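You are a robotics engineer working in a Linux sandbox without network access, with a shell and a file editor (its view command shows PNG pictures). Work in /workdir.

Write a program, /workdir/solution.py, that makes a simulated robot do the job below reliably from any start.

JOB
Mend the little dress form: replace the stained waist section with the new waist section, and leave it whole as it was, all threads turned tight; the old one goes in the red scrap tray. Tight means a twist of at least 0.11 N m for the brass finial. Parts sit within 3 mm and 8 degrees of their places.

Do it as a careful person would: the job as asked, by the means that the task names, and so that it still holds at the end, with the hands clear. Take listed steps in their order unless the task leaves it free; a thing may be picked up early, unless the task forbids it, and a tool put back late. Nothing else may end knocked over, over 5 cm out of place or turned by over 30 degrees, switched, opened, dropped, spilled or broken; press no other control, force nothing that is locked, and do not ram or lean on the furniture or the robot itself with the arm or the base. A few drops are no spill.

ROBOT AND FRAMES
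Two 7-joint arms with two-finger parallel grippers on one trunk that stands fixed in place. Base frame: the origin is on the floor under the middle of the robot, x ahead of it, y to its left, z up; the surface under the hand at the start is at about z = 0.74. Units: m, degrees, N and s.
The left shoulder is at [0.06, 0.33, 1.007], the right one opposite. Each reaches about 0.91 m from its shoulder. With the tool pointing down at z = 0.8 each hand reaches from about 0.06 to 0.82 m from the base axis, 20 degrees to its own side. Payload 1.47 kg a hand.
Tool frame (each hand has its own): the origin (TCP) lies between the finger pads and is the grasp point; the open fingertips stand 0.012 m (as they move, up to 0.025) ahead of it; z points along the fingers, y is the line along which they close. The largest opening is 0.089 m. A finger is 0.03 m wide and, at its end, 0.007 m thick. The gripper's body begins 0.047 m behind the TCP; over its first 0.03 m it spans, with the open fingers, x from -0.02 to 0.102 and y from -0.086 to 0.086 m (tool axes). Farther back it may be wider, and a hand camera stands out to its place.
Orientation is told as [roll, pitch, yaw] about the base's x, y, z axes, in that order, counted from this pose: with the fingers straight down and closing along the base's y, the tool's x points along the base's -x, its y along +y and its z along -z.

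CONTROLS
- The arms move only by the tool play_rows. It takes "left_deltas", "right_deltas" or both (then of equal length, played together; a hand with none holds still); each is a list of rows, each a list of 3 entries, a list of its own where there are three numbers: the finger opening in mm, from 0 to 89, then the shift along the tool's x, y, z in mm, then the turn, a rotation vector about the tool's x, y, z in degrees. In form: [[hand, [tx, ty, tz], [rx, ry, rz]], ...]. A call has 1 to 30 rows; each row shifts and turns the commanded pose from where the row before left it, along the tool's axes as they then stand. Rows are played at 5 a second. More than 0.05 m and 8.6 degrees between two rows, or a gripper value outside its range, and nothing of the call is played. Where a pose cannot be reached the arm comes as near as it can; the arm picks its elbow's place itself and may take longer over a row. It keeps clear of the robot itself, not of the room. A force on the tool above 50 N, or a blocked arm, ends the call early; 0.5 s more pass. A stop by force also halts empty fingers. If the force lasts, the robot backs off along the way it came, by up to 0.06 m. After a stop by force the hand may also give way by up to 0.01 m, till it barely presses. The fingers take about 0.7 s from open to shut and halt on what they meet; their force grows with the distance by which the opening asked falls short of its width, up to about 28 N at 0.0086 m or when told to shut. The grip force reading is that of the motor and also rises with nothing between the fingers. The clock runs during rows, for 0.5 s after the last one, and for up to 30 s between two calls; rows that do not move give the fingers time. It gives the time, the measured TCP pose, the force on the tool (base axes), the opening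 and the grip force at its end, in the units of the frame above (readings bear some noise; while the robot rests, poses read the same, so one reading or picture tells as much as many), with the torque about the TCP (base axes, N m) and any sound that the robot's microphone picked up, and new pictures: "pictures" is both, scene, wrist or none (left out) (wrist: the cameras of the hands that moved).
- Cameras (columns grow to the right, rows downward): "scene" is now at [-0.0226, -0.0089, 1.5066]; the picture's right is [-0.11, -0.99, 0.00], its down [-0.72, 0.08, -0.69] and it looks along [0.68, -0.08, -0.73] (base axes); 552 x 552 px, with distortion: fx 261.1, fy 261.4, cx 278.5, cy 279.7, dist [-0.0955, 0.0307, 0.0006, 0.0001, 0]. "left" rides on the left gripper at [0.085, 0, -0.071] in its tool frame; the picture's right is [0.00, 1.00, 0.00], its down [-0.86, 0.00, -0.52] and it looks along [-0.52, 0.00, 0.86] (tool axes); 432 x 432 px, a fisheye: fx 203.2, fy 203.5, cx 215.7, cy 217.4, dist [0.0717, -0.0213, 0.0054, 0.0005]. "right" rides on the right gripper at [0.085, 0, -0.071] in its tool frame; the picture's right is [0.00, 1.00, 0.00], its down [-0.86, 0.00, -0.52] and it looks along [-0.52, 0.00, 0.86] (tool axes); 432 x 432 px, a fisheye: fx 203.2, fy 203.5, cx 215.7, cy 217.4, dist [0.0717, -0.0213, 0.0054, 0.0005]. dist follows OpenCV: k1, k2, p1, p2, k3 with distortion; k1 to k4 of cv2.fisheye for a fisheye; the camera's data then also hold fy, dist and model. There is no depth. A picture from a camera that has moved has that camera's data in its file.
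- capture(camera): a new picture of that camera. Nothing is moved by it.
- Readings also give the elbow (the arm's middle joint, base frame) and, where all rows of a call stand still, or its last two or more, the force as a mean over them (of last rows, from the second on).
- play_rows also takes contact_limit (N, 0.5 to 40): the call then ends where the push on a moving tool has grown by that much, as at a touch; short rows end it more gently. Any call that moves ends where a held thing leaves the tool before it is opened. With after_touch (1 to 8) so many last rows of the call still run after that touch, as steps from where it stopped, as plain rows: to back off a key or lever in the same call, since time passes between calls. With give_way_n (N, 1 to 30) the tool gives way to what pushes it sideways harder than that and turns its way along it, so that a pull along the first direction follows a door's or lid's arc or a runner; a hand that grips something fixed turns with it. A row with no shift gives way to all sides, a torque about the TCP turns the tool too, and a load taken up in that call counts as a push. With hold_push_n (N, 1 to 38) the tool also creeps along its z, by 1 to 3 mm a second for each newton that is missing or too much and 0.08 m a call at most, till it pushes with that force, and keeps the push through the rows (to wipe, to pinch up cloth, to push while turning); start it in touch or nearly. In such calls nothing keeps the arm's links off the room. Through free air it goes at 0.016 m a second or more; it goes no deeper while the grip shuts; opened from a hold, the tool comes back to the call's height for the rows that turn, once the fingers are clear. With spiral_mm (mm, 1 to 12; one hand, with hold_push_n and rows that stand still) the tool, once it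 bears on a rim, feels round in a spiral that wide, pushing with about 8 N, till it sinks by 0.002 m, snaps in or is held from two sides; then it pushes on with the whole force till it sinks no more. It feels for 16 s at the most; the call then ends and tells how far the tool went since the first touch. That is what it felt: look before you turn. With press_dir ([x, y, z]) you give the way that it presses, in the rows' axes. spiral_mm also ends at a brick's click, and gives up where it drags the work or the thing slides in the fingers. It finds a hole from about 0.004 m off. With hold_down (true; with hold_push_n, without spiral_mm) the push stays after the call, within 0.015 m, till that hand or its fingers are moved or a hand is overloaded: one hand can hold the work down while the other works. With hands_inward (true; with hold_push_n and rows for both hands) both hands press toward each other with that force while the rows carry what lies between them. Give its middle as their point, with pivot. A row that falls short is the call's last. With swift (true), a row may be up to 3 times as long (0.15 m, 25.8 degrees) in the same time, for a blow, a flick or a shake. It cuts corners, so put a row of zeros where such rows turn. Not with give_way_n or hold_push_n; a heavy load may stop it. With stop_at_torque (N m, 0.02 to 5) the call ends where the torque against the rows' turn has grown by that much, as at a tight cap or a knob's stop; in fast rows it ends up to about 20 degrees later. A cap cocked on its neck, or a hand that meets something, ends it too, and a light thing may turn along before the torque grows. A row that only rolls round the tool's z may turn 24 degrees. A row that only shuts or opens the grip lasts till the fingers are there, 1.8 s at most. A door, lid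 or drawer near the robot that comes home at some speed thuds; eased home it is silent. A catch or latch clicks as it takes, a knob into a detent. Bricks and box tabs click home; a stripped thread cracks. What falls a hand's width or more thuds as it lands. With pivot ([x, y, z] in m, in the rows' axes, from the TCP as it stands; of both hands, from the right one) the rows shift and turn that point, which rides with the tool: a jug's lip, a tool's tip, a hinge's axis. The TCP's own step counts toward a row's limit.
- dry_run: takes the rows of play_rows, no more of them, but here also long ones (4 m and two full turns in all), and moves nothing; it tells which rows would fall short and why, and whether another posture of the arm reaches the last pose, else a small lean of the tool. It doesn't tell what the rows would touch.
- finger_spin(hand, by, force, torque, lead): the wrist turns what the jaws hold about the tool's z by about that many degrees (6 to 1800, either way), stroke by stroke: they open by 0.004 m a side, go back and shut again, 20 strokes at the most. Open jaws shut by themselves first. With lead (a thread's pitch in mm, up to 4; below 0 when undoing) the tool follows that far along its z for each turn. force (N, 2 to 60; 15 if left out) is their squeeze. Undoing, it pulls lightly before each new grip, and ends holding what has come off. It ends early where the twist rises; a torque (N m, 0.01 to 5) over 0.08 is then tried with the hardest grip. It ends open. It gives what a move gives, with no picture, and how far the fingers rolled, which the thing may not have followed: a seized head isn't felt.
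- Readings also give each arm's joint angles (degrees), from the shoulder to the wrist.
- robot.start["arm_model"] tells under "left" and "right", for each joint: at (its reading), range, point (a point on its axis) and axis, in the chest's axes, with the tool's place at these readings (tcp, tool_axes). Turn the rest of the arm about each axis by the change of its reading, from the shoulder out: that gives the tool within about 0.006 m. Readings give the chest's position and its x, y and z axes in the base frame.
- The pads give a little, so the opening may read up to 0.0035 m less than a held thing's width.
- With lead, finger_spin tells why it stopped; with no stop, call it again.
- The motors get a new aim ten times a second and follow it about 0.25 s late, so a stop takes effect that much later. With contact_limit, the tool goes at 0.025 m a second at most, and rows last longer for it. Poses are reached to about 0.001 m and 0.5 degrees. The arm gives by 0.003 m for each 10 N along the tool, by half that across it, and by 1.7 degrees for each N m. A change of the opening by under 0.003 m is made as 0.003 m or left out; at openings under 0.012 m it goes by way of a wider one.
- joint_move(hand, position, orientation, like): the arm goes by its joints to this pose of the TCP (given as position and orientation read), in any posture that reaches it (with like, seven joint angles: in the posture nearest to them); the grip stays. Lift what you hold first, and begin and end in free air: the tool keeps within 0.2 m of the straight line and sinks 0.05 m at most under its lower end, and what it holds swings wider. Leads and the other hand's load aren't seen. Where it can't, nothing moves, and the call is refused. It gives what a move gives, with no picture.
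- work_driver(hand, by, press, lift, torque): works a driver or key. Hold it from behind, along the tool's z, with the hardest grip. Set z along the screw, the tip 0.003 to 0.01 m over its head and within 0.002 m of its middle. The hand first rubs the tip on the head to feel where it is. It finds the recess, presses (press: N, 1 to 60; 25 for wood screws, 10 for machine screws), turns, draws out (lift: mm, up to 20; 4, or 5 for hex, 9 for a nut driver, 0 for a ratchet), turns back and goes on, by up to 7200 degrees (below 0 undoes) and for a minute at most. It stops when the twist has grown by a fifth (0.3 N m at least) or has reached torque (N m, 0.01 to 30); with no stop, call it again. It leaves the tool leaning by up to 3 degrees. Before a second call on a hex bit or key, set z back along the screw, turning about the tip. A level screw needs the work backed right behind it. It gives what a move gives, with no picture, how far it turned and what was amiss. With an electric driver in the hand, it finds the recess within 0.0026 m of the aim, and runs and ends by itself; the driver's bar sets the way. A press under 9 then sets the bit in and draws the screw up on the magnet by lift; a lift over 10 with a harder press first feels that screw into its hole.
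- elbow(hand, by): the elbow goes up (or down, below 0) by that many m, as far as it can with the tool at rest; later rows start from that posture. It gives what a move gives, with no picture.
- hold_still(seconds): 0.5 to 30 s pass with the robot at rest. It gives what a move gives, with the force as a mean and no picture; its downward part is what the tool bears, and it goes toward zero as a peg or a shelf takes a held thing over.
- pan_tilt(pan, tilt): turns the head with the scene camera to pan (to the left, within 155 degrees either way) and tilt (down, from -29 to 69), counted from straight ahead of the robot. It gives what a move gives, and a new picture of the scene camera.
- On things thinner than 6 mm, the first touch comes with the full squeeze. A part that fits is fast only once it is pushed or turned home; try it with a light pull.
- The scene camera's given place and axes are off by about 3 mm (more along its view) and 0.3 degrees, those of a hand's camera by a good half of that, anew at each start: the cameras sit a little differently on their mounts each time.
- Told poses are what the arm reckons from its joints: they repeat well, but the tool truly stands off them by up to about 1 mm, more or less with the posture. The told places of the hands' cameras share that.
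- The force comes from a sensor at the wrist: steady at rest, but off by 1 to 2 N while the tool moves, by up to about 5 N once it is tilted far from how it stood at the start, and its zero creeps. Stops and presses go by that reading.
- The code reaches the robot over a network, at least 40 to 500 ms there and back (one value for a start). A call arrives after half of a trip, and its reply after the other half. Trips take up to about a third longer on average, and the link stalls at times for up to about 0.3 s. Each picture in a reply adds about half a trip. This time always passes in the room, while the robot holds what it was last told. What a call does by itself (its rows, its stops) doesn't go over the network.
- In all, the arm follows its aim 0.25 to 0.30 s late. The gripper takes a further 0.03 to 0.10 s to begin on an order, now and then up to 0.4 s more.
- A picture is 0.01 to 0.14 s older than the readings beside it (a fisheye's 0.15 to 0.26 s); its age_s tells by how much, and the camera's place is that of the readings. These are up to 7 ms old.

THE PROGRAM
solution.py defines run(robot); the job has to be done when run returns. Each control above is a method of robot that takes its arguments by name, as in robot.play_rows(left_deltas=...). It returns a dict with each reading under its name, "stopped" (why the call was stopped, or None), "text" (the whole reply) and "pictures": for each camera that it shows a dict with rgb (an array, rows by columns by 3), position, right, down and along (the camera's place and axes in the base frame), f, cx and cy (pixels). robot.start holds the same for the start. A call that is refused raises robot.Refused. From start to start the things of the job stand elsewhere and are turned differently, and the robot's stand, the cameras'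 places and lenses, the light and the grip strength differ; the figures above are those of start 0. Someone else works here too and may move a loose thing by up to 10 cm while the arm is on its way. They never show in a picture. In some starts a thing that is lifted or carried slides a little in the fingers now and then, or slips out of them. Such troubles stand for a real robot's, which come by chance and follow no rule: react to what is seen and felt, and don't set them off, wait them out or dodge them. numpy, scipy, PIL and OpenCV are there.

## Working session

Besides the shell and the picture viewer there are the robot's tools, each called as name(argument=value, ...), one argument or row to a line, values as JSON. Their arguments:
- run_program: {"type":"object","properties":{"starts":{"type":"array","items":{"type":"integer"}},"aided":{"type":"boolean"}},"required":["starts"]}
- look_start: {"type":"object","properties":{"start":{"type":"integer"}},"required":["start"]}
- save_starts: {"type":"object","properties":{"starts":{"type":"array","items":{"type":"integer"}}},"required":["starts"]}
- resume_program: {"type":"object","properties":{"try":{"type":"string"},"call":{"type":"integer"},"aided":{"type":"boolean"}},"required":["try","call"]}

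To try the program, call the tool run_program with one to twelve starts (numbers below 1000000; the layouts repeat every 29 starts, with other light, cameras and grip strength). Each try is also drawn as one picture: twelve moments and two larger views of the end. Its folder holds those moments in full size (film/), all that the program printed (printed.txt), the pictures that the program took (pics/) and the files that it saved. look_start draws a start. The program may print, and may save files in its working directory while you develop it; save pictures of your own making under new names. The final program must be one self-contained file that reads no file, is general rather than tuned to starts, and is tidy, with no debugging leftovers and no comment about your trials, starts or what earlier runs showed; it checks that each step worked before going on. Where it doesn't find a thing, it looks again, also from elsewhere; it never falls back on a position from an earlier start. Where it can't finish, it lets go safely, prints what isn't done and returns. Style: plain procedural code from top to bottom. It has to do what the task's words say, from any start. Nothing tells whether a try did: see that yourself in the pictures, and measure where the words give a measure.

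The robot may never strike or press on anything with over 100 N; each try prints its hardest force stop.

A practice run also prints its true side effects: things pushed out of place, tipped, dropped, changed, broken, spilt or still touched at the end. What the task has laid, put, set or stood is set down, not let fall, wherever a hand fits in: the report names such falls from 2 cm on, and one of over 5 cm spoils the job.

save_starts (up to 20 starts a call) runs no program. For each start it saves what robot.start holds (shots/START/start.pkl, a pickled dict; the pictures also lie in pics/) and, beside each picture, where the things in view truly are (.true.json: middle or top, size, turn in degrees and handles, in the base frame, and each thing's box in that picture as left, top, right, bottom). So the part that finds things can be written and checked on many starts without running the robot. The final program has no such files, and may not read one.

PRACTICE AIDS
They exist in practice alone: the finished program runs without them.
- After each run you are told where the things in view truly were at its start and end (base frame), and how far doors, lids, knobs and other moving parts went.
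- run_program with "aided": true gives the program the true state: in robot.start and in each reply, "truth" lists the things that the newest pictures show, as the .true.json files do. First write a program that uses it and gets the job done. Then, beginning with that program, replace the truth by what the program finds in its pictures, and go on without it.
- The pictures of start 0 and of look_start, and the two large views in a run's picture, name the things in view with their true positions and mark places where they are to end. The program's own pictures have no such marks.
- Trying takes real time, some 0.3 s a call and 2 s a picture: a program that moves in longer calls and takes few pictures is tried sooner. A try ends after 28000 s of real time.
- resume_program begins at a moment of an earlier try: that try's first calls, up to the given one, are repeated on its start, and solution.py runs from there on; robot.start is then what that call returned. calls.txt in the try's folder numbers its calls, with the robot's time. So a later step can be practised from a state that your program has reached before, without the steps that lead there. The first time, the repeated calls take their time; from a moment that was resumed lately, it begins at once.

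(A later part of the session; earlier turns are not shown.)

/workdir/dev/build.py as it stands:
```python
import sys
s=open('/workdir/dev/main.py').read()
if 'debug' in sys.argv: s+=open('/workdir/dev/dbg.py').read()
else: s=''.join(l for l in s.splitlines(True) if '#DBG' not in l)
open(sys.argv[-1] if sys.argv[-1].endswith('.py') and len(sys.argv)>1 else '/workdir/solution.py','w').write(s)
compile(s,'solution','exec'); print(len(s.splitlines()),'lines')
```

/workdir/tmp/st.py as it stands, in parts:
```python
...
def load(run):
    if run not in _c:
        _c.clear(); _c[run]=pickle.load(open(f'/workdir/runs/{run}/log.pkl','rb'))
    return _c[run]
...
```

```bash
cd /workdir && sed -n 1011,1500p dev/main.py
```

```text
def close_on(robot, hand, name, pose):
    """Shut the fingers; True if what they meet is as wide as the part."""
    width = SHAPE[name]['width']
    set_grip(robot, hand, max(width - 16, 13))
    say('grip', name, state(hand))  #DBG
    if abs(gap(hand) - width) > 5:
        set_grip(robot, hand, opening_for(name))
        return False
    hold(hand, name, pose)
    return True


def release(robot, hand):
    name = HELD.pop(hand)[0]
    set_grip(robot, hand, opening_for(name))


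def carrying_to(hand, goal, heading, tilt):
    """The hand pose that brings the held part's underside to the goal."""
    return goal - tool_axes(heading, tilt) @ HELD[hand][1][0], heading, tilt


def lowered_to(hand, point, heading, tilt):
    """The hand pose that rests the held part on the table with its centre over the point."""
    name, (position, axes) = HELD[hand]
    pose = tool_axes(heading, tilt) @ position, tool_axes(heading, tilt) @ axes
    lowest = points_of(name, pose)[:, 2].min()
    return at_height(point - centre_of(name, pose), floor_at(point) - lowest), heading, tilt


def nearer_hand_first(point):
    return sorted(SIDE, key=lambda hand: -SIDE[hand] * point[1])


def as_if_upright(name, pose):
    """A stand-in for a part that lies upside down or on its side: where to grip it, and the heading of that grip."""
    position, axes = pose
    if abs(axes[2, 2]) > 0.7:
        middle, heading = centre_of(name, pose), bearing(axes[:, 0])
    else:
        middle, heading = position + axes[:, 2] * 0.009, bearing(axes[:, 2])
    return at_height(middle, floor_at(middle)), heading


def turning_grips(name, pose):
    """Grips that bring a fallen part upright: hand, hand pose, and the tilt at which it is to be set down."""
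    middle, way = as_if_upright(name, pose)
    for hand in nearer_hand_first(middle):
        if pose[1][2, 2] < -0.7:
            for heading in (way, way + 180):
                if SIDE[hand] * towards(heading)[1] < 0.3:
                    position = middle - 0.008 * towards(heading)
                    yield hand, grip_on(hand, name, (position, np.eye(3)), heading, -40), SIDE_TILT
        else:
            back = -40 if pose[1][2, 2] < -0.3 else -30
            for swing, tilt, tilt_after in ((0, back, SIDE_TILT), (180, SIDE_TILT, back)):
                position, *angles = grip_on(hand, name, (middle, np.eye(3)), way + swing, tilt)
                yield hand, (at_height(middle + 0.017 * towards(way), position[2]), *angles), tilt_after


def ways_to_take(name, pose):
    """Grips for a part on the table, the best first: hand, hand pose, and the tilt at which it is to be set down.

    The tilt is None for the grip in which the part can go straight on the post.
    """
    upright = pose[1][2, 2] > 0.7
    if upright:
        for swing in (0, 30, -30, 60, -60) if name in ROUND_PARTS else (0,):
            facing = turned(BENCH['row yaw'] + swing) if name in ROUND_PARTS else pose[1]
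            yield BENCH['carrier'], side_grip(name, (pose[0], facing)), None if pose[1][2, 2] > 0.997 else SIDE_TILT
    else:
        yield from turning_grips(name, pose)
    middle, way = as_if_upright(name, pose)
    headings = range(0, 360, 30) if name in ROUND_PARTS and abs(pose[1][2, 2]) > 0.7 else (way, way + 180)
    for hand in nearer_hand_first(middle):
        for tilt in (0, 25, -20, 50):
            for heading in sorted(headings, key=lambda heading: SIDE[hand] * towards(heading)[1]):
                yield hand, grip_on(hand, name, pose if upright else (middle, np.eye(3)), heading, tilt), tilt


def is_on_end(name, axes):
    return name not in ROUND_PARTS and abs(axes[2, 2]) < 0.5


def has_room(heights, name, point, axes):
    """Whether a part that is laid here, turned like this, can be taken again with the grip that it then needs."""
    if axes[2, 2] > 0.3 or is_on_end(name, axes):
        grips = [side_grip(name, (at_height(point, TABLE), turned(BENCH['row yaw'])))]
    else:
        grips = [grip for hand, grip, _ in turning_grips(name, (point, axes)) if SIDE[hand] * point[1] > -0.05]
    return any(is_clear(heights, hand_points(opening_for(name)), [grip]) for grip in grips)


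def row_poses(hand, tilt):
    """Hand poses that lay the held part on bare table, the nearest to its place in the row first."""
    name, (_, axes) = HELD[hand]
    side = SIDE[BENCH['carrier']]
    heading = within_wrist(hand, BENCH['row yaw'] - bearing(tool_axes(0, tilt) @ axes[:, 1]) + 90)
    lead = 0.04 * is_on_end(name, tool_axes(0, tilt) @ axes)
    headings = [-90 * SIDE[hand], -30 * SIDE[hand]] if name in ROUND_PARTS or lead else [heading]
    slot = np.array([BENCH['row x'], 0.035 + side * (0.145 - ROW[name]), 0])
    shifts = [np.array([x, y, 0]) for x in (0, 0.04, -0.03, 0.08) for y in np.arange(-0.6, 0.61, 0.025)]
    bare, heights = smooth(BENCH['bare'], 0.08) > 0.9, height_map()
    for shift in sorted(shifts, key=np.linalg.norm):
        point = slot + shift
        if bare[tuple(cells(point))] and floor_at(point) == TABLE and heights[apart(GRID, point) < 0.035].max() == 0:
            yield from (lowered_to(hand, point + lead * towards(heading), heading, tilt) for heading in headings
                        if has_room(heights, name, point, tool_axes(heading, tilt) @ axes)
                        and (not lead or heights[apart(GRID, point) < 0.06].max() == 0))


def tray_poses(hand, tilt):
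    """Hand poses that lay the held part in the middle of the red tray."""
    for swing in (0, -15, 15, -30, 30, -45, 45, 60, -60, 90, -90, 120, -120):
        yield lowered_to(hand, BENCH['tray'] @ np.eye(2, 3), (-45 if hand == 'left' else 70) + swing, tilt)


def lay_flat(robot, hand):
    """Draw back a section that stands on its end, so that it swivels in the fingers and lies down."""
    position, heading, tilt = hand_pose(hand)
    name, point = HELD[hand][0], at_height(position - 0.02 * towards(heading), TABLE)
    move(robot, hand, (position - 0.028 * towards(heading), heading, tilt), step=0.002,
         hold_push_n=8, press_dir=(-measured_axes(hand)[2]).tolist())
    say('LAY FLAT', name, state(hand), loud=True)  #DBG
    release(robot, hand)
    rise(robot, hand, 0.06)
    if not inspect(robot, name, (point, turned(heading))):
        raise Lost


def set_down(robot, hand, poses):
    """Lower the held part at the first of these hand poses that is free, till it touches, and let go."""
    name, heights, tried = HELD[hand][0], height_map(), []
    for pose in poses:
        if len(tried) == TRIES:
            break
        if any(apart(pose[0], other[0]) < 0.05 for other in tried):
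            continue
        if is_clear(heights, bulk(hand, opening_for(name)), [pose]) and travel(robot, hand, raised(pose, 0.04), pose):
            move(robot, hand, raised(pose, -0.008), step=0.004, contact_limit=2.5)
            say('down', name, round((hand_pose(hand)[0][2] - pose[0][2]) * 1000, 1), state(hand))  #DBG
            if hand_pose(hand)[0][2] > pose[0][2] + 0.015:
                tried.append(pose)
                rise(robot, hand, 0.03)
                continue
            if is_on_end(name, held_pose(hand)[1]):
                return lay_flat(robot, hand)
            rise(robot, hand, 0.0005)
            position, axes = PLACE[name] = held_pose(hand)
            if axes[2, 2] > 0.7:
                PLACE[name] = at_height(position, floor_at(position)), turned(bearing(axes[:, 0]))
            release(robot, hand)
            rise(robot, hand, 0.06)
            view = look(robot, hand)
            follow(view, name)
            return check_camera(view, hand, name)
    raise Unfinished(f'there is no room to set the {name} down')


def roomy_ways(name):
    """The directions in which a part gets more room, the best first."""
    centre = centre_of(name, PLACE[name])
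    free = (height_map(without=name) == 0) & BENCH['top'] & (apart(GRID, BENCH['spares']) > 0.08)
    room = np.minimum(cv2.distanceTransform(np.uint8(free), cv2.DIST_L2, 5) * CELL, 0.05)
    room += 0.3 * np.minimum(apart(GRID, FORM['pose'][0]), 0.2) - 0.05 * GRID[..., 0]
    ways = [towards(way) for way in range(0, 360, 15)]
    return sorted(ways, key=lambda way: -room[tuple(cells(centre + np.outer([0.03, 0.06, 0.09], way)).T)].sum())[:13]


def ways_to_drag(name):
    """Free ways to drag a part: pinched, pushed or pressed on its top. Gives manner, hand, opening and two poses."""
    points, centre = points_of(name, PLACE[name]), centre_of(name, PLACE[name])
    with_part, without_part = height_map(snug=True), height_map(without=name, snug=True)
    levels = {'pinch': points[:, 2].min() + 0.004, 'push': centre[2] - 0.004, 'press': points[:, 2].max()}
    headings = as_if_upright(name, PLACE[name])[1] + np.array([0, 180, 90, 270, 30, 210, 60, 240, 120, 300, 150, 330])
    for manner, way, heading in product(levels, roomy_ways(name), headings):
        opening = float(np.ptp(points @ towards(heading + 90)) * 1000 + 20) if manner == 'pinch' else 0.0
        behind = ((centre - points) @ way).max() + 0.033 if manner == 'push' else 0
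        fingers, place = hand_points(max(opening, 30)), (at_height(centre - behind * way, levels[manner]), np.eye(3))
        for tilt, hand in product((55, 25, 0, -20) if opening <= 89 else (), nearer_hand_first(centre)):
            start = grip_on(hand, name, place, heading, tilt)
            end = start[0] + 0.09 * way, *start[1:]
            if (is_clear(with_part if behind else without_part, fingers, [start])
                    and is_clear(without_part, fingers, poses_along(start, [end], 0.02, 5))):
                yield manner, hand, opening, start, end


def drag_clear(robot, name):
    """Get a part out of a tight corner, or away from the form's foot."""
    for manner, hand, opening, start, end in ways_to_drag(name):
        GRIP[hand] = opening
        if travel(robot, hand, raised(start, 0.03), start, end):
            move(robot, hand, raised(start, -0.01 * (manner == 'press')), step=0.004, contact_limit=2.5)
            set_grip(robot, hand, min(opening, 13))
            say('DRAG', manner, name, opening, start, end[0], state(hand), loud=True)  #DBG
            pressing = {'hold_push_n': 3, 'press_dir': (-measured_axes(hand)[2]).tolist()}
            move(robot, hand, (at_height(end[0], hand_pose(hand)[0][2]), *end[1:]), step=0.005,
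                 **(pressing if manner == 'press' else {'contact_limit': 8}))
            say('dragged', state(hand))  #DBG
            set_grip(robot, hand, opening)
            rise(robot, hand, 0.06)
            if not inspect(robot, name, (PLACE[name][0] + 0.7 * (end[0] - start[0]), PLACE[name][1])):
                raise Lost
            return
    raise Unfinished(f'the {name} lies where no hand can take it')


def approach(robot, name):
    """Take a hand over the part, for the first grip that is free and in reach."""
    for _ in range(3):
        heights, points = height_map(without=name), hand_points(opening_for(name))
        for hand, grip, tilt_after in ways_to_take(name, PLACE[name]):
            GRIP[hand] = opening_for(name)
            if is_clear(heights, points, [grip]) and travel(robot, hand, raised(grip, 0.06), grip):
                say('take', name, hand, grip, tilt_after)  #DBG
                return hand, grip, tilt_after
        drag_clear(robot, name)
    raise Unfinished(f'the {name} does not get out of its corner')


def take_from_table(robot, name):
    """Take a part as it lies. Gives the hand, and the tilt at which it has to be set down first, if any."""
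    for _ in range(2 * TRIES):
        hand, grip, tilt_after = approach(robot, name)
        if follow(look(robot, hand), name) > 0.003:
            continue
        lowered = move(robot, hand, grip, step=0.005, contact_limit=3)
        if lowered or hand_pose(hand)[0][2] < grip[0][2] + 0.006:
            if not lowered:
                rise(robot, hand, 0.004)
            pose = PLACE[name]
            if name in ROUND_PARTS:
                spin = wrap(grip[1] - BENCH['turn'] - bearing(pose[1][:, 0])) if pose[1][2, 2] > 0.7 else 0
                pose = pose[0], turned(spin) @ pose[1]
            if follow(look(robot, hand), name) < 0.005 and close_on(robot, hand, name, pose):
                del PLACE[name]
                rise(robot, hand, 0.04)
                return hand, tilt_after
        rise(robot, hand, 0.06)
    raise Unfinished(f'the {name} could not be picked up')


def lift_off(robot, hand, grip, height):
    """Draw the held part up over the stud; where it binds, put it back and give False."""
    pull = 4 if HELD[hand][0] == 'finial' else 7
    for _ in range(3):
        start = hand_pose(hand)[0][2]
        if move(robot, hand, raised(grip, STUD_TOP + 0.008 - height), step=0.005, contact_limit=pull):
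            return True
        say('BINDS', state(hand), loud=True)  #DBG
        if hand_pose(hand)[0][2] < start + 0.003:
            break
    move(robot, hand, grip, step=0.004, contact_limit=12)
    release(robot, hand)
    return False


def take_from_post(robot, name):
    """Lift the topmost part off the post and learn from it where the post is."""
    hand = BENCH['carrier']
    for _ in range(3):
        GRIP[hand], gripped = opening_for(name), False
        watch_form(robot, hand, over_post)
        height = FORM.get('height') or SEAT[name]
        grip = side_grip(name, on_post(height))
        move(robot, hand, (at_height(grip[0], hand_pose(hand)[0][2]), *grip[1:]), raised(grip, 0.03))
        if move(robot, hand, grip, step=0.005, contact_limit=3):
            pose, quality = fit(look(robot, hand), SHAPE[name], on_post(height), LEVEL, with_hole=False)
            say('top', name, describe(pose), 'q%.2f' % quality, true(name, pose))  #DBG
            if quality > 0.35 and apart(pose[0], FORM['pose'][0]) < 0.008:
                facing = FORM['pose'][1] if name in ROUND_PARTS else pose[1]
                grip = side_grip(name, (at_height(pose[0], height), facing))
                settle(robot, hand, grip)
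                gripped = close_on(robot, hand, name, (pose[0], facing))
        if gripped and lift_off(robot, hand, grip, height):
            break
        rise_to(robot, hand, SAFE_HEIGHT)
        if gripped and name == 'finial':
            rest(robot, BENCH['turner'])
            unscrew_finial(robot, THREAD_LENGTH)
    else:
        raise Lost
    FORM['parts'].remove(name)
    FORM['height'] = None
    travel(robot, hand, beside_post())
    view = look(robot, hand)
    see_held(view, hand)
    if name in ROUND_PARTS and not LENS[hand]['shift'].any():
        LENS[hand]['shift'] = np.array([-HELD[hand][1][0][1], 0, 0])
        say('lens shift', LENS[hand]['shift'])  #DBG
    elif see_form(view) and LENS[hand]['checks'] and apart(pose[0], FORM['pose'][0]) < 0.005:
        FORM['bias'].append(at_height(pose[0] - FORM['pose'][0], 0))
        say('bias', (FORM['bias'][-1] * 1000).round(1))  #DBG


def take(robot, name):
    """Get the part into the carrying hand, in the grip that fits on the post."""
    if name in FORM['parts']:
        return take_from_post(robot, name)
    for _ in range(TRIES):
        hand, tilt_after = take_from_table(robot, name)
        if tilt_after is None:
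            return None
        set_down(robot, hand, row_poses(hand, tilt_after))
        if name not in ROUND_PARTS and not inspect(robot, name, PLACE[name]):
            raise Lost
    raise Unfinished(f'the {name} could not be set upright')


def slide_down(robot, hand, seated):
    """Lower the held part along the post, feeling for the hole where it rests; True once it is seated."""
    name = HELD[hand][0]
    near_enough = seated + (0.0025 if name == 'finial' else 0.005)
    for _ in range(4):
        position, heading, tilt = hand_pose(hand)
        options = {} if name == 'finial' else {'give_way_n': 1.5}
        move(robot, hand, (at_height(position, seated - 0.004), heading, tilt), step=0.004,
             contact_limit=2.5 if name == 'finial' else 4, **options)
        say('slide', name, round((hand_pose(hand)[0][2] - seated) * 1000, 1), state(hand))  #DBG
        if hand_pose(hand)[0][2] < near_enough:
            return True
        play(robot, hand, still(hand, 3), hold_push_n=4, spiral_mm=4, press_dir=(-measured_axes(hand)[2]).tolist())
        say('SPIRAL', name, round((hand_pose(hand)[0][2] - seated) * 1000, 1), state(hand))  #DBG
        if hand_pose(hand)[0][2] < near_enough:
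            return True
        if hand_pose(hand)[0][2] > position[2] - 0.002:
            break
    return False


def put_on_post(robot, name):
    """Thread the held part on the post and let go; where it does not go on, take it back to the row."""
    hand = BENCH['carrier']
    for _ in range(3):
        if not see_held(watch_form(robot, hand, beside_post), hand):
            break
        axes = held_pose(hand)[1]
        _, heading, tilt = hand_pose(hand)
        heading += wrap(bearing(FORM['pose'][1][:, 0]) - bearing(axes[:, 0]))
        post = FORM['pose'][0] + (np.median(FORM['bias'], 0) if FORM['bias'] else 0)
        above = carrying_to(hand, at_height(post, STUD_TOP + 0.006), heading, tilt)
        if axes[2, 2] < 0.999 or np.linalg.norm(above[0] - side_grip(name, on_post(STUD_TOP + 0.006))[0]) > 0.012:
            break
        move(robot, hand, raised(above, 0.008))
        see_held(look(robot, hand), hand)
        above = carrying_to(hand, at_height(post, STUD_TOP + 0.004), heading, tilt)
        settle(robot, hand, above)
        say('above', name, true('form', (post, None)), state(hand))  #DBG
        if slide_down(robot, hand, above[0][2] - STUD_TOP - 0.004 + loose_seat(name)):
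            release(robot, hand)
            rise_to(robot, hand, SAFE_HEIGHT)
            if not check_post(robot, name):
                raise Lost
            return
        clear = at_height(hand_pose(hand)[0], above[0][2] + 0.008), heading, tilt
        move(robot, hand, clear, step=0.005, contact_limit=8)
    set_down(robot, hand, row_poses(hand, hand_pose(hand)[2]))


def recover(robot, name):
    """Take the hands away from a part that got out of them, and find it again."""
    hand = min(SIDE, key=lambda hand: READING[hand + '_position'][2])
    near = hand_pose(hand)[0]
    say('RECOVER', name, near, loud=True)  #DBG
    set_grip(robot, hand, 89)
    rise_to(robot, hand, near[2] + 0.06 if apart(near, FORM['pose'][0]) > 0.08 else SAFE_HEIGHT)
    PLACE.pop(name, None)
    if apart(near, FORM['pose'][0]) > 0.2 or not check_post(robot, name):
        search(robot, name, near)


def see_tray(view):
    rim = spot_tray([view])
    if rim is not None:
        BENCH.update(rim=rim, tray=rim.mean(0))


def is_at(name, goal):
    if goal == 'post':
        return name in FORM['parts'] and FORM['height'] == loose_seat(name)
    if goal == 'tray':
        return name in PLACE and all(cv2.pointPolygonTest(np.float32(BENCH['rim']), point[:2].tolist(), False) > 0
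                                     for point in points_of(name, PLACE[name])[::6])
    return name in PLACE and abs(PLACE[name][0][0] - BENCH['row x']) < 0.1 and PLACE[name][1][2, 2] > 0.7


def bring(robot, name, goal):
    """Bring a part to the 'row', the 'tray' or the 'post', from wherever it is."""
    say('----', name, goal)  #DBG
    for _ in range(TRIES):
        try:
            take(robot, name)
            hand = BENCH['carrier']
            if goal == 'post':
                put_on_post(robot, name)
            elif goal == 'tray':
                see_tray(look(robot, hand))
                set_down(robot, hand, tray_poses(hand, SIDE_TILT))
            else:
                set_down(robot, hand, row_poses(hand, SIDE_TILT))
        except Lost:
            recover(robot, name)
        if is_at(name, goal):
            return
    raise Unfinished(f'the {name} did not get to the {goal}')


def check_tray(robot):
    """Look whether the old waist still lies in the red tray, and bring it back if not."""
    for view in overviews(robot, BENCH['tray']):
        see_tray(view)
        pose, quality = fit(view, SHAPE['old waist'], PLACE['old waist'], LEVEL)
        say('tray check', describe(pose), 'q%.2f' % quality, true('old waist', pose))  #DBG
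        if quality > GOOD_FIT and is_at('old waist', 'tray'):
            return
    search(robot, 'old waist', BENCH['tray'])
    if not is_at('old waist', 'tray'):
        bring(robot, 'old waist', 'tray')


# ---------------------------------------------------------------- the job

def let_go(robot, hand):
    """Set down what the hand holds: in the row, or else on whatever is right under it."""
    position, heading, tilt = hand_pose(hand)
    try:
        if apart(position, FORM['pose'][0]) < 0.05:
            move(robot, hand, (at_height(position, SAFE_HEIGHT), heading, tilt), contact_limit=8)
        set_down(robot, hand, row_poses(hand, tilt))
    except Unfinished:
        position, heading, tilt = hand_pose(hand)
        move(robot, hand, (at_height(position, TABLE), heading, tilt), step=0.005, contact_limit=3)
        release(robot, hand)


def finish(robot):
    """Set down whatever is still held and take both hands clear."""
    for hand in list(HELD):
        try:
            let_go(robot, hand)
        except (Lost, robot.Refused):
            HELD.pop(hand, None)
    for hand in sorted(SIDE, key=lambda hand: READING[hand + '_position'][2]) if 'tray' in BENCH else ():
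        try:
            set_grip(robot, hand, max(GRIP[hand], 70))
            rise_to(robot, hand, SAFE_HEIGHT)
            rest(robot, hand)
        except (Unfinished, robot.Refused) as reason:
            print(f'The {hand} hand is not back at rest: {reason}.')


def run(robot):
    for knowledge in (READING, GRIP, LENS, HELD, PLACE, FORM, BENCH):
        knowledge.clear()
    READING.update(robot.start)
    GRIP.update(left=89.0, right=89.0)
    record('left', {})  #DBG
    try:
        survey(robot)
        hand = BENCH['turner']
        watch_form(robot, hand, lambda: (at_height(FORM['pose'][0] - [0.07, 0, 0], SAFE_HEIGHT), -130 * SIDE[hand], 0),
                   afresh=True)
        plan_row()
        if not inspect(robot, 'new waist', (at_height(BENCH['spares'], TRAY_FLOOR), turned(-90))):
            search(robot, 'new waist', BENCH['spares'])
        plan_strokes(robot)
        unscrew_finial(robot)
        for name in UPPER_PARTS:
            bring(robot, name, 'row')
        bring(robot, 'old waist', 'tray')
        for name in ['new waist', *UPPER_PARTS[::-1]]:
            bring(robot, name, 'post')
        borne = screw_on_finial(robot)
        check_tray(robot)
        print(f'The dress form is mended; its finial bore a twist of {borne:.2f} N m.')
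    except (Unfinished, robot.Refused) as reason:
        print(f'Not finished: {reason}. On the post: {", ".join(FORM.get("parts", [])) or "nothing"}.')
        say('UNFINISHED', reason, traceback.format_exc())  #DBG
    except Exception:  #DBG
        say('CRASH', traceback.format_exc()); print('CRASH', traceback.format_exc()[-300:])  #DBG
    finish(robot)
    close_log()  #DBG
```

```bash
cd /workdir && ls runs | tail -12 && ls runs/073* | head -30 && for d in runs/073*; do for f in $(find $d -name 'log*.txt' -o -name 'printed.txt' | head -20); do echo $f; done; done
```

```text
067_start3027
068_start3027
069_start3027
070_start3014
071_start3014
072_start65
073_start3002
073_start3014
073_start3015
073_start3024
073_start3025
073_start3027
runs/073_start3002:
calls.txt
film
film.png
log.pkl
log.txt
pics
printed.txt
solution.py

runs/073_start3014:
calls.txt
film
film.png
log.pkl
log.txt
pics
printed.txt
solution.py

runs/073_start3015:
calls.txt
film
film.png
log.pkl
log.txt
pics
printed.txt
solution.py

runs/073_start3002/log.txt
runs/073_start3002/printed.txt
runs/073_start3014/log.txt
runs/073_start3014/printed.txt
runs/073_start3015/log.txt
runs/073_start3015/printed.txt
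runs/073_start3024/log.txt
runs/073_start3024/printed.txt
runs/073_start3025/log.txt
runs/073_start3025/printed.txt
runs/073_start3027/log.txt
runs/073_start3027/printed.txt
```

```bash
cd /workdir && cat dev/dbg.py && cat dev/ed.py && cat tmp/endview.py && cat tmp/seq.py
```

```text
# ---------------------------------------------------------------- development only
import traceback, pickle, time
np.set_printoptions(precision=4, suppress=True, linewidth=200)
_LOG = []; _TRUTH = {}; _F = []
def _full(n): return {'finial': 'brass finial', 'neck': 'neck block', 'form': 'dress form foot', 'old waist': 'stained waist section'}.get(n, n + ' section')
def say(*a, loud=False):
    if not _F: _F.append(open('log.txt', 'w'))
    s = ' '.join(str(x) for x in ('%.0f' % READING['t'],) + a).replace('np.float64', '').replace('array', '')
    _F[0].write(s + '\n'); _F[0].flush()
    if loud: print(s[:30])
def state(h):
    p, f, t = hand_pose(h)
    return '%s%s %.0f/%.0f F%s M%s g%.1f' % (h[0], p, f, t, READING[h + '_ft_force'], READING[h + '_moment'], gap(h))
def describe(pose):
    return None if pose is None else '%s yaw %.0f up %.2f' % (pose[0], bearing(pose[1][:, 0 if abs(pose[1][2, 2]) > 0.7 else 2]), pose[1][2, 2])
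def true(n, pose):
    t = _TRUTH.get(_full(n))
    if not t or pose is None: return ''
    c = np.array(t['centre'])
    if n == 'form': e = (pose[0] - c)[:2]
    else: e = centre_of(n, (pose[0], turned(t['yaw']) if pose[1] is None else pose[1])) - c
    return '| err %s true yaw %s tilt %s%s' % ((e * 1000).round(1), t['yaw'], t['tilt'], '' if t['when'] > READING['t'] - 2 else ' old')
def true_finial():
    t, f = _TRUTH.get('brass finial'), _TRUTH.get('dress form foot')
    return '| %s %s form %s %s' % (t['centre'], t['yaw'], f['centre'][:2], f['yaw']) if t and f else ''
def record(h, options):
    tr = READING.get('truth')
    for t in (tr['things'] if isinstance(tr, dict) else tr) or []:
        if 'centre' in t and 'tilt' in t and (READING.get('pictures') or t['name'] not in _TRUTH): _TRUTH[t['name']] = dict(t, when=READING['t'])
    s = READING.get('stopped'); heard = [l for l in READING.get('text', '').split('\n') if 'heard' in l]
    if (s and 'as much as was asked' not in s and 'sank' not in s) or heard: say('   TEXT', s, heard)
    _LOG.append(dict(hand=h, now={k: v for k, v in READING.items() if k not in ('pictures', 'truth', 'arm_model')}, pics=READING.get('pictures'), truth=dict(_TRUTH),
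                     options=options, grip=dict(GRIP), lens={k: dict(v) for k, v in LENS.items()}, held=dict(HELD), place=dict(PLACE), form=dict(FORM, parts=list(FORM.get('parts', [])))))
    READING.pop('truth', None)
def close_log():
    say('END'); pickle.dump(dict(log=_LOG, bench=BENCH), open('log.pkl', 'wb'))
p='/workdir/dev/main.py'; s=open(p).read()
def rep(a,b,n=1):
    global s
    assert s.count(a)==n,(s.count(a),a)
    s=s.replace(a,b)
def between(a,b,new):
    global s
    assert s.count(a)==1,(s.count(a),a)
    i=s.index(a); j=s.index(b,i); s=s[:i]+new+s[j:]
def done():
    open(p,'w').write(s)
    import os; os.system('cd /workdir; python3 dev/build.py debug dev/sol.py && python3 dev/build.py debug')
import sys, glob, json, numpy as np, cv2
from PIL import Image, ImageDraw
sys.path.insert(0,'/workdir')
import solution as S
ends=eval(sys.argv[2])
tiles=[]
for start,(fx,fy,tx,ty) in ends.items():
    d=f'runs/{sys.argv[1]}_start{start}/pics'
    f=sorted(glob.glob(d+'/*.json'))[-1]
    v={k:np.array(x,float) for k,x in json.load(open(f)).items() if k not in('model',)}
    im=Image.open(f[:-5]+'.png').convert('RGB')
    p=S.project(v,np.array([[fx,fy,0.74],[fx,fy,1.01],[tx-.08,ty-.08,.74],[tx+.08,ty+.08,.74],[tx-.08,ty+.08,.74],[tx+.08,ty-.08,.74],[fx,fy+.07,.8]]))
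    c=(p.min(0)+p.max(0))/2; r=np.ptp(p,axis=0).max()/2+12
    t=im.crop((int(c[0]-r),int(c[1]-r),int(c[0]+r),int(c[1]+r))).resize((400,400),Image.LANCZOS)
    ImageDraw.Draw(t).text((4,4),str(start),fill=(255,255,0))
    tiles.append(t)
M=Image.new('RGB',(1600,400*((len(tiles)+3)//4)))
for i,t in enumerate(tiles): M.paste(t,(400*(i%4),400*(i//4)))
M.save('tmp/ends.png')
import sys, glob, json, numpy as np
for d in sorted(sum((glob.glob('runs/'+a+'_start*') for a in sys.argv[1:]),[])):
    fs=sorted(glob.glob(d+'/pics/*.json'))[3:]
    out=[]
    for f in fs:
        v=json.load(open(f)); p=v['position']; a=v['along']
        out.append((int(f.split('/')[-1][:3]),p,a))
    high=[n for n,p,a in out if abs(p[2]-1.16)<0.006]
    print(d,len(fs),'pictures; overviews at',high)
```

```bash
cd /workdir && for d in runs/073*; do echo == $d; grep -n -A14 -e '---- neck post' $d/log.txt | cut -c1-190; done
```

```text
== runs/073_start3002
166:681 ---- neck post
167-684 take neck right (([0.3614, 0.3769, 0.7665]), (90.0), 60) None
168-685 follow neck [0.3611 0.3862 0.7403] yaw -82 up 1.00 q0.80 
169-689 follow neck [0.3614 0.3857 0.741 ] yaw -82 up 1.00 q0.68 
170-691 grip neck r[0.3617 0.3768 0.7666] 90/60 F[0.0, 0.0, 0.0] M[0.01, 0.0, 0.0] g28.8
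171-696 form [0.7217 0.1713 0.795 ] -109.8 q0.86 
172-696 held neck moved [ 0.2 -1.1  0. ] lean 0.8 q0.64 
173-699 held neck moved [-0.2  0.7  0. ] lean 1.6 q0.67 
174-702 above neck  r[0.7188 0.161  1.012 ] 70/60 F[-0.2, 0.1, -0.2] M[-0.01, -0.03, -0.02] g28.8
175-705 slide neck -0.5 r[0.719  0.1615 0.9751] 70/61 F[-0.1, 0.1, 0.8] M[0.02, 0.0, 0.01] g28.8
176-710 form [0.7218 0.1715 0.795 ] -110.2 q0.69 
177-710 on post neck {0.949: (0.8), 0.967: (0.32), 0.981: (0.09)}
178-710 ---- finial post
179-715 take finial right (([0.3606, 0.4459, 0.7665]), (90.0), 60) None
180-716 follow finial [0.3611 0.4554 0.741 ] yaw -91 up 1.00 q0.90 
== runs/073_start3014
159:625 ---- neck post
160-629 take neck left (([ 0.3697, -0.304 ,  0.7665]), (-90.0), 60) None
161-630 follow neck [ 0.3698 -0.3136  0.7417] yaw -83 up 1.00 q0.88 
162-635 follow neck [ 0.3698 -0.3132  0.7405] yaw -82 up 1.00 q0.79 
163-636 grip neck l[ 0.3699 -0.3042  0.7676] -90/60 F[-0.5, 0.4, 1.2] M[0.11, -0.03, 0.03] g28.7
164-642 form [0.6094 0.1041 0.795 ] -79.3 q0.80 
165-642 held neck moved [-0.2  1.   0. ] lean 1.4 q0.86 
166-645 held neck moved [ 0.1 -0.5  0. ] lean 8.3 q0.67 
167-647 above neck  l[0.6082 0.1136 1.0125] -79/60 F[-0.2, 0.3, 0.9] M[0.08, 0.02, -0.01] g28.7
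168-649 slide neck -0.2 l[0.6083 0.1134 0.9763] -79/60 F[-0.4, 0.6, 2.1] M[0.1, 0.0, 0.0] g28.4
169-656 form [0.6097 0.1038 0.795 ] -79.3 q0.62 
170-656 on post neck {0.949: (0.77), 0.967: (0.35), 0.981: (0.11)}
171-656 ---- finial post
172-660 take finial left (([ 0.3692, -0.375 ,  0.7665]), (-90.0), 60) None
173-661 follow finial [ 0.3689 -0.3843  0.7428] yaw -88 up 1.00 q0.83 
== runs/073_start3015
165:578 ---- neck post
166-582 take neck right (([0.3699, 0.3747, 0.7665]), (90.0), 60) None
167-583 follow neck [0.37   0.385  0.7403] yaw -76 up 1.00 q0.78 
168-587 follow neck [0.3701 0.3843 0.7419] yaw -75 up 1.00 q0.83 
169-588 grip neck r[0.3705 0.374  0.7677] 90/60 F[0.0, 0.0, 0.2] M[-0.05, -0.01, -0.02] g28.9
170-595 form [0.5747 0.0198 0.795 ] -97.0 q0.87 
171-595 held neck moved [ 0.3 -1.   0. ] lean 1.0 q0.74 
172-597 held neck moved [0.4 0.4 0. ] lean 4.1 q0.64 
173-600 above neck  r[0.5742 0.01   1.0123] 83/61 F[-0.1, 0.2, -0.1] M[-0.04, -0.02, -0.03] g28.9
174-602 slide neck 16.5 r[0.5742 0.0103 0.9932] 83/60 F[-1.0, -1.7, 2.8] M[0.04, -0.05, -0.06] g28.9
175-621 SPIRAL neck -0.3 r[0.5747 0.008  0.9764] 82/61 F[1.0, 4.1, 2.9] M[0.03, -0.06, -0.01] g28.9
176-627 form [0.5756 0.0202 0.795 ] -96.5 q0.67 
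177-627 on post neck {0.949: (0.8), 0.967: (0.35), 0.981: (0.13)}
178-627 ---- finial post
179-632 take finial right (([0.3696, 0.4429, 0.7665]), (90.0), 60) None
== runs/073_start3024
165:590 ---- neck post
166-594 take neck left (([ 0.3388, -0.3057,  0.7665]), (-90.0), 60) None
167-595 follow neck [ 0.3387 -0.3155  0.7404] yaw -92 up 1.00 q0.87 
168-599 follow neck [ 0.3383 -0.3147  0.7411] yaw -97 up 1.00 q0.77 
169-600 grip neck l[ 0.3393 -0.306   0.7672] -90/60 F[-0.7, -0.7, 0.2] M[0.16, -0.09, 0.16] g28.8
170-607 form [0.5144 0.0135 0.795 ] -75.6 q0.84 
171-607 held neck moved [0.  2.2 0. ] lean 1.0 q0.85 
172-610 held neck moved [-0.2 -0.3  0. ] lean 7.0 q0.74 
173-611 above neck  l[0.5111 0.0221 1.0127] -75/60 F[-0.4, -0.6, -0.2] M[0.12, -0.07, 0.13] g28.3
174-614 slide neck -0.3 l[0.5118 0.0217 0.9758] -75/60 F[-0.8, -0.7, 0.8] M[0.09, -0.07, 0.12] g28.3
175-619 form [0.5146 0.0132 0.795 ] -75.8 q0.69 
176-619 on post neck {0.949: (0.7), 0.967: (0.26), 0.981: (0.05)}
177-619 ---- finial post
178-623 take finial left (([ 0.3388, -0.3798,  0.7637]), (-90.0), 60) None
179-624 follow finial [ 0.3399 -0.3866  0.7418] yaw -89 up 1.00 q0.86 
== runs/073_start3025
161:605 ---- neck post
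162-610 take neck left (([ 0.3708, -0.3049,  0.7665]), (-90.0), 60) None
163-610 follow neck [ 0.3708 -0.3149  0.7407] yaw -85 up 1.00 q0.89 
164-614 follow neck [ 0.3708 -0.3145  0.7416] yaw -89 up 1.00 q0.85 
165-616 grip neck l[ 0.3713 -0.3051  0.7662] -90/60 F[0.3, 0.6, -0.1] M[-0.05, 0.03, -0.03] g28.3
166-622 form [0.6531 0.1747 0.795 ] -72.8 q0.85 
167-622 held neck moved [0.1 0.2 0. ] lean 0.5 q0.81 
168-626 held neck moved [ 0.7 -1.8  0. ] lean 8.8 q0.69 
169-628 above neck  l[0.6497 0.1846 1.0114] -73/60 F[0.3, 0.4, -0.2] M[-0.05, 0.02, -0.05] g28.3
170-630 slide neck 16.5 l[0.6494 0.1843 0.9918] -73/60 F[0.5, -0.6, 0.5] M[-0.11, 0.01, -0.07] g28.3
171-634 SPIRAL neck 0.0 l[0.6502 0.184  0.9753] -73/60 F[0.4, 0.7, 0.7] M[-0.07, 0.02, -0.06] g28.3
172-640 form [0.6532 0.1749 0.795 ] -72.3 q0.71 
173-640 on post neck {0.949: (0.79), 0.967: (0.36), 0.981: (0.1)}
174-640 ---- finial post
175-645 take finial left (([ 0.3677, -0.3747,  0.7665]), (-90.0), 60) None
== runs/073_start3027
171:672 ---- neck post
172-677 take neck left (([ 0.3235, -0.3049,  0.7665]), (-90.0), 60) None
173-677 follow neck [ 0.3234 -0.3147  0.7405] yaw -86 up 1.00 q0.81 
174-681 follow neck [ 0.3232 -0.3137  0.7414] yaw -87 up 1.00 q0.77 
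175-683 grip neck l[ 0.3232 -0.3051  0.7665] -90/60 F[0.1, 0.2, -0.7] M[-0.09, 0.03, -0.03] g28.9
176-688 form [ 0.6671 -0.0246  0.795 ] -71.9 q0.87 
177-688 held neck moved [-0.1  0.5  0. ] lean 1.4 q0.81 
178-690 held neck moved [0.1 0.1 0. ] lean 7.5 q0.74 
179-693 above neck  l[ 0.6639 -0.0144  1.0108] -72/60 F[0.2, 0.0, -0.8] M[-0.09, 0.01, -0.02] g28.9
180-696 slide neck -0.9 l[ 0.6642 -0.0148  0.9745] -72/60 F[-0.1, -0.2, 0.3] M[-0.05, 0.01, 0.0] g28.9
181-701 form [ 0.6672 -0.0248  0.7949] -71.9 q0.71 
182-701 on post neck {0.949: (0.74), 0.967: (0.3), 0.981: (0.09)}
183-701 ---- finial post
184-705 take finial left (([ 0.3232, -0.3733,  0.7665]), (-90.0), 60) None
185-706 follow finial [ 0.3234 -0.3834  0.7418] yaw -92 up 1.00 q0.85 
```

```bash
cd /workdir && ls shots | head -3; f=$(ls shots/*/pics/*scene.true.json | head -1); python3 - <<EOF
import json
t=json.load(open("$f"))
for x in (t['things'] if isinstance(t,dict) else t):
    print(json.dumps(x)[:420])
if isinstance(t,dict): print({k:v for k,v in t.items() if k!='things'})
EOF
```

```text
0
1
10
{"name": "dress form foot", "centre": [0.585, 0.008, 0.86], "size": [0.12, 0.12, 0.241], "yaw": -95.0, "tilt": 0, "foot_top_z": [0.74, 0.981], "box": [240, 293, 272, 317]}
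{"name": "seat section", "centre": [0.588, 0.008, 0.806], "size": [0.086, 0.058, 0.022], "yaw": -95.0, "tilt": 0, "foot_top_z": [0.795, 0.817], "box": [243, 291, 267, 300]}
{"name": "hip section", "centre": [0.588, 0.008, 0.828], "size": [0.085, 0.057, 0.022], "yaw": -95.0, "tilt": 0, "foot_top_z": [0.817, 0.839], "box": [243, 284, 267, 296]}
{"name": "new waist section", "centre": [0.553, 0.171, 0.755], "size": [0.068, 0.048, 0.022], "yaw": -96.0, "tilt": 0, "foot_top_z": [0.744, 0.766], "box": [201, 305, 221, 319]}
{"name": "rib section", "centre": [0.583, 0.008, 0.872], "size": [0.073, 0.053, 0.022], "yaw": -95.0, "tilt": 0, "foot_top_z": [0.861, 0.883], "box": [243, 280, 264, 286]}
{"name": "bust section", "centre": [0.581, 0.008, 0.894], "size": [0.078, 0.058, 0.022], "yaw": -95.0, "tilt": 0, "foot_top_z": [0.883, 0.905], "box": [241, 274, 265, 283]}
{"name": "chest section", "centre": [0.582, 0.008, 0.916], "size": [0.086, 0.057, 0.022], "yaw": -95.0, "tilt": 0, "foot_top_z": [0.905, 0.927], "box": [240, 269, 265, 279]}
{"name": "shoulder section", "centre": [0.586, 0.008, 0.938], "size": [0.092, 0.047, 0.022], "yaw": -95.0, "tilt": 0, "foot_top_z": [0.927, 0.949], "box": [237, 259, 267, 272]}
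{"name": "neck block", "centre": [0.586, 0.008, 0.959], "size": [0.029, 0.029, 0.02], "yaw": -95.0, "tilt": 0, "foot_top_z": [0.949, 0.969], "box": [247, 256, 257, 265]}
{"name": "brass finial", "centre": [0.585, 0.008, 0.986], "size": [0.028, 0.028, 0.034], "yaw": -95.0, "tilt": 0, "foot_top_z": [0.969, 1.003], "box": [246, 248, 256, 260]}
{"name": "stained waist section", "centre": [0.586, 0.008, 0.85], "size": [0.068, 0.048, 0.022], "yaw": -95.0, "tilt": 0, "foot_top_z": [0.839, 0.861], "box": [244, 282, 264, 291]}
{"name": "red scrap tray", "top": [0.483, -0.154, 0.744], "size": [0.14, 0.12], "yaw": -91.0}
{"name": "red scrap tray", "centre": [0.483, -0.154, 0.752], "size": [0.15, 0.13, 0.025], "yaw": -91.0, "tilt": 0, "foot_top_z": [0.74, 0.765], "box": [281, 302, 330, 339]}
{"name": "green spares tray", "centre": [0.553, 0.171, 0.746], "size": [0.14, 0.12, 0.012], "yaw": -96.0, "tilt": 0, "foot_top_z": [0.74, 0.752], "box": [188, 300, 232, 329]}
{'time_s': 0.0}
```

```bash
cd /workdir && for d in runs/073*; do echo == $d; grep -A9 -e '---- neck row' $d/log.txt | cut -c1-170; done
```

```text
== runs/073_start3002
308 ---- neck row
314 form [0.7218 0.1728 0.795 ] -110.0 q0.71 
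318 top neck [0.721  0.1711 0.9541] yaw -111 up 1.00 q0.72 
322 grip neck r[0.7176 0.1609 0.9749] 70/60 F[0.2, 0.3, 0.0] M[-0.03, 0.0, 0.02] g28.8
327 held neck moved [ 0.  -0.6  0. ] lean 7.1 q0.68 
327 form [0.7237 0.173  0.795 ] -107.9 q0.69 
333 down neck 5.3 r[0.3615 0.3752 0.7662] 90/60 F[0.4, 0.3, 0.6] M[-0.01, 0.01, 0.03] g28.8
338 follow neck [0.3614 0.3869 0.7424] yaw -86 up 1.00 q0.74 
338 ---- shoulder row
344 form [0.7224 0.1723 0.795 ] -109.2 q0.72 
== runs/073_start3014
187 ---- neck row
194 form [0.6099 0.1026 0.795 ] -77.7 q0.79 
199 top neck [0.6096 0.1047 0.9506] yaw -78 up 1.00 q0.76 
204 grip neck l[0.6078 0.1142 0.9757] -78/60 F[-0.9, 0.7, 0.6] M[-0.03, -0.06, 0.08] g28.7
209 held neck moved [ 0.3 -0.4  0. ] lean 1.1 q0.84 
209 form [0.61   0.1031 0.795 ] -79.0 q0.71 
217 down neck 1.6 l[ 0.3687 -0.3056  0.7668] -90/60 F[-0.8, 0.0, 0.7] M[0.02, -0.09, 0.12] g28.7
222 follow neck [ 0.3697 -0.314   0.7428] yaw -83 up 1.00 q0.84 
222 ---- shoulder row
228 form [0.6096 0.1026 0.795 ] -77.3 q0.80 
== runs/073_start3015
167 ---- neck row
173 form [0.5749 0.0195 0.795 ] -98.1 q0.91 
177 top neck [0.5755 0.0197 0.9485] yaw -95 up 1.00 q0.72 
179 grip neck r[0.5741 0.0101 0.976 ] 82/60 F[0.0, 0.4, 0.3] M[-0.06, 0.0, -0.01] g28.9
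184 held neck moved [-0.3  0.   0. ] lean 0.5 q0.70 
184 form [0.5739 0.019  0.795 ] -97.8 q0.82 
190 down neck -0.5 r[0.3706 0.3755 0.7671] 90/60 F[0.1, 0.4, 0.5] M[-0.04, -0.02, -0.01] g28.9
194 follow neck [0.3699 0.3847 0.739 ] yaw -83 up 1.00 q0.77 
194 ---- shoulder row
199 form [0.5748 0.0191 0.795 ] -98.0 q0.86 
== runs/073_start3024
178 ---- neck row
186 form [0.5147 0.0114 0.795 ] -75.4 q0.85 
190 top neck [0.5134 0.013  0.9501] yaw -76 up 1.00 q0.78 
193 grip neck l[0.5108 0.0226 0.9761] -75/60 F[-0.6, -0.7, -0.1] M[0.06, -0.1, 0.14] g28.8
198 held neck moved [-0.5  0.5  0. ] lean 0.7 q0.88 
198 form [0.5154 0.0119 0.795 ] -75.5 q0.78 
206 down neck 0.6 l[ 0.3394 -0.3055  0.7667] -90/60 F[-0.5, -0.8, 0.0] M[0.05, -0.12, 0.16] g28.8
211 follow neck [ 0.3388 -0.3157  0.741 ] yaw -90 up 1.00 q0.87 
211 ---- shoulder row
216 form [0.5144 0.0121 0.795 ] -75.4 q0.86 
== runs/073_start3025
170 ---- neck row
177 form [0.6531 0.1739 0.795 ] -74.2 q0.90 
181 top neck [0.6532 0.1738 0.9487] yaw -73 up 1.00 q0.82 
185 grip neck l[0.6508 0.1834 0.9763] -75/60 F[0.0, 0.2, -0.2] M[-0.05, 0.0, 0.0] g28.9
191 held neck moved [-0.3  0.4  0. ] lean 0.4 q0.84 
191 form [0.653  0.1747 0.795 ] -73.2 q0.81 
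199 down neck -0.1 l[ 0.371  -0.3063  0.7676] -90/60 F[0.3, -0.2, 0.3] M[-0.05, 0.01, -0.02] g28.3
204 follow neck [ 0.3708 -0.3148  0.7409] yaw -89 up 1.00 q0.88 
204 ---- shoulder row
211 form [0.6534 0.1736 0.795 ] -74.3 q0.90 
== runs/073_start3027
294 ---- neck row
300 form [ 0.6662 -0.0239  0.795 ] -71.7 q0.88 
304 top neck [ 0.6663 -0.0234  0.9495] yaw -74 up 1.00 q0.76 
308 grip neck l[ 0.6636 -0.0132  0.9763] -71/60 F[-0.2, 0.1, -0.7] M[-0.09, 0.01, -0.04] g28.9
314 held neck moved [ 0.9 -0.3  0. ] lean 1.4 q0.87 
314 form [ 0.6666 -0.0247  0.795 ] -72.3 q0.86 
320 down neck 0.6 l[ 0.3229 -0.3036  0.7675] -90/60 F[0.7, 0.0, -0.2] M[-0.12, 0.03, -0.06] g28.9
324 follow neck [ 0.3235 -0.3148  0.7394] yaw -90 up 1.00 q0.83 
324 ---- shoulder row
329 form [ 0.666  -0.0238  0.795 ] -71.9 q0.85 
```

run_program(
  starts=[3001,3025,3015],
  aided=true,
)

```text
start 3001: the program ran to its end; ended at 854 s after 490 calls; force stops 0; side effects: none; picture: runs/074_start3001/film.png
truly, at the start (base frame, m): dress form foot middle [0.602, 0.111, 0.86], turned -68.0 degrees; seat section middle [0.604, 0.112, 0.806], turned -68.0 degrees; hip section middle [0.604, 0.112, 0.828], turned -68.0 degrees; new waist section middle [0.54, 0.283, 0.755], turned -83.0 degrees; rib section middle [0.599, 0.11, 0.872], turned -69.0 degrees; bust section middle [0.598, 0.109, 0.894], turned -69.0 degrees; chest section middle [0.599, 0.11, 0.916], turned -69.0 degrees; shoulder section middle [0.603, 0.111, 0.938], turned -69.0 degrees; neck block middle [0.602, 0.111, 0.959], turned -69.0 degrees; brass finial middle [0.602, 0.111, 0.986], turned -68.0 degrees; stained waist section middle [0.602, 0.111, 0.85], turned -69.0 degrees; red scrap tray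 top [0.55, -0.065, 0.744], turned -90.0 degrees
truly, at the end (base frame, m): dress form foot middle [0.601, 0.115, 0.86], turned -68.0 degrees; seat section middle [0.603, 0.115, 0.806], turned -68.0 degrees; hip section middle [0.603, 0.115, 0.828], turned -68.0 degrees; new waist section middle [0.601, 0.115, 0.85], turned -68.0 degrees; rib section middle [0.599, 0.114, 0.872], turned -67.0 degrees; bust section middle [0.597, 0.113, 0.894], turned -67.0 degrees; chest section middle [0.598, 0.113, 0.916], turned -67.0 degrees; shoulder section middle [0.602, 0.115, 0.938], turned -68.0 degrees; neck block middle [0.602, 0.115, 0.959], turned -68.0 degrees; brass finial middle [0.601, 0.115, 0.986], turned -63.0 degrees; stained waist section middle [0.55, -0.066, 0.755], turned -45.0 degrees; red scrap tray top [0.551, -0.065, 0.744], turned -90.0 degrees
The dress form is mended; its finial bore a twist of 0.28 N m.

start 3025: the program ran to its end; ended at 855 s after 494 calls; force stops 0; side effects: none; picture: runs/074_start3025/film.png
truly, at the start (base frame, m): dress form foot middle [0.653, 0.174, 0.86], turned -74.0 degrees; seat section middle [0.656, 0.175, 0.806], turned -74.0 degrees; hip section middle [0.656, 0.175, 0.828], turned -74.0 degrees; new waist section middle [0.65, 0.346, 0.755], turned -100.0 degrees; rib section middle [0.651, 0.173, 0.872], turned -74.0 degrees; bust section middle [0.649, 0.173, 0.894], turned -74.0 degrees; chest section middle [0.65, 0.173, 0.916], turned -74.0 degrees; shoulder section middle [0.654, 0.174, 0.938], turned -74.0 degrees; neck block middle [0.654, 0.174, 0.959], turned -74.0 degrees; brass finial middle [0.653, 0.174, 0.986], turned -74.0 degrees; stained waist section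 middle [0.654, 0.174, 0.85], turned -74.0 degrees; red scrap tray top [0.648, 0.004, 0.744], turned -93.0 degrees
truly, at the end (base frame, m): dress form foot middle [0.652, 0.177, 0.86], turned -73.0 degrees; seat section middle [0.654, 0.178, 0.806], turned -75.0 degrees; hip section middle [0.654, 0.178, 0.828], turned -75.0 degrees; new waist section middle [0.653, 0.177, 0.85], turned -74.0 degrees; rib section middle [0.65, 0.176, 0.872], turned -74.0 degrees; bust section middle [0.648, 0.176, 0.894], turned -74.0 degrees; chest section middle [0.648, 0.176, 0.916], turned -73.0 degrees; shoulder section middle [0.652, 0.178, 0.938], turned -73.0 degrees; neck block middle [0.652, 0.177, 0.959], turned -73.0 degrees; brass finial middle [0.652, 0.177, 0.986], turned -64.0 degrees; stained waist section middle [0.647, 0.007, 0.755], turned -30.0 degrees; red scrap tray top [0.649, 0.003, 0.744], turned -93.0 degrees
The dress form is mended; its finial bore a twist of 0.28 N m.

start 3015: the program ran to its end; ended at 801 s after 511 calls; force stops 0; side effects: none; picture: runs/074_start3015/film.png
truly, at the start (base frame, m): dress form foot middle [0.576, 0.02, 0.86], turned -98.0 degrees; seat section middle [0.578, 0.02, 0.806], turned -98.0 degrees; hip section middle [0.578, 0.02, 0.828], turned -98.0 degrees; new waist section middle [0.602, 0.198, 0.755], turned -101.0 degrees; rib section middle [0.573, 0.021, 0.872], turned -98.0 degrees; bust section middle [0.571, 0.021, 0.894], turned -98.0 degrees; chest section middle [0.572, 0.021, 0.916], turned -98.0 degrees; shoulder section middle [0.576, 0.02, 0.938], turned -98.0 degrees; neck block middle [0.576, 0.02, 0.959], turned -98.0 degrees; brass finial middle [0.576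, 0.02, 0.986], turned -98.0 degrees; stained waist section middle [0.576, 0.02, 0.85], turned -98.0 degrees; red scrap tray top [0.541, -0.151, 0.744], turned -87.0 degrees
truly, at the end (base frame, m): dress form foot middle [0.576, 0.02, 0.86], turned -99.0 degrees; seat section middle [0.579, 0.02, 0.806], turned -99.0 degrees; hip section middle [0.578, 0.02, 0.828], turned -99.0 degrees; new waist section middle [0.576, 0.02, 0.85], turned -99.0 degrees; rib section middle [0.573, 0.02, 0.872], turned -98.0 degrees; bust section middle [0.571, 0.021, 0.894], turned -98.0 degrees; chest section middle [0.572, 0.02, 0.916], turned -98.0 degrees; shoulder section middle [0.576, 0.02, 0.938], turned -98.0 degrees; neck block middle [0.576, 0.02, 0.959], turned -99.0 degrees; brass finial middle [0.576, 0.02, 0.986], turned -86.0 degrees; stained waist section middle [0.54, -0.152, 0.755], turned -93.0 degrees; red scrap tray top [0.541, -0.151, 0.744], turned -87.0 degrees
The dress form is mended; its finial bore a twist of 0.23 N m.
```

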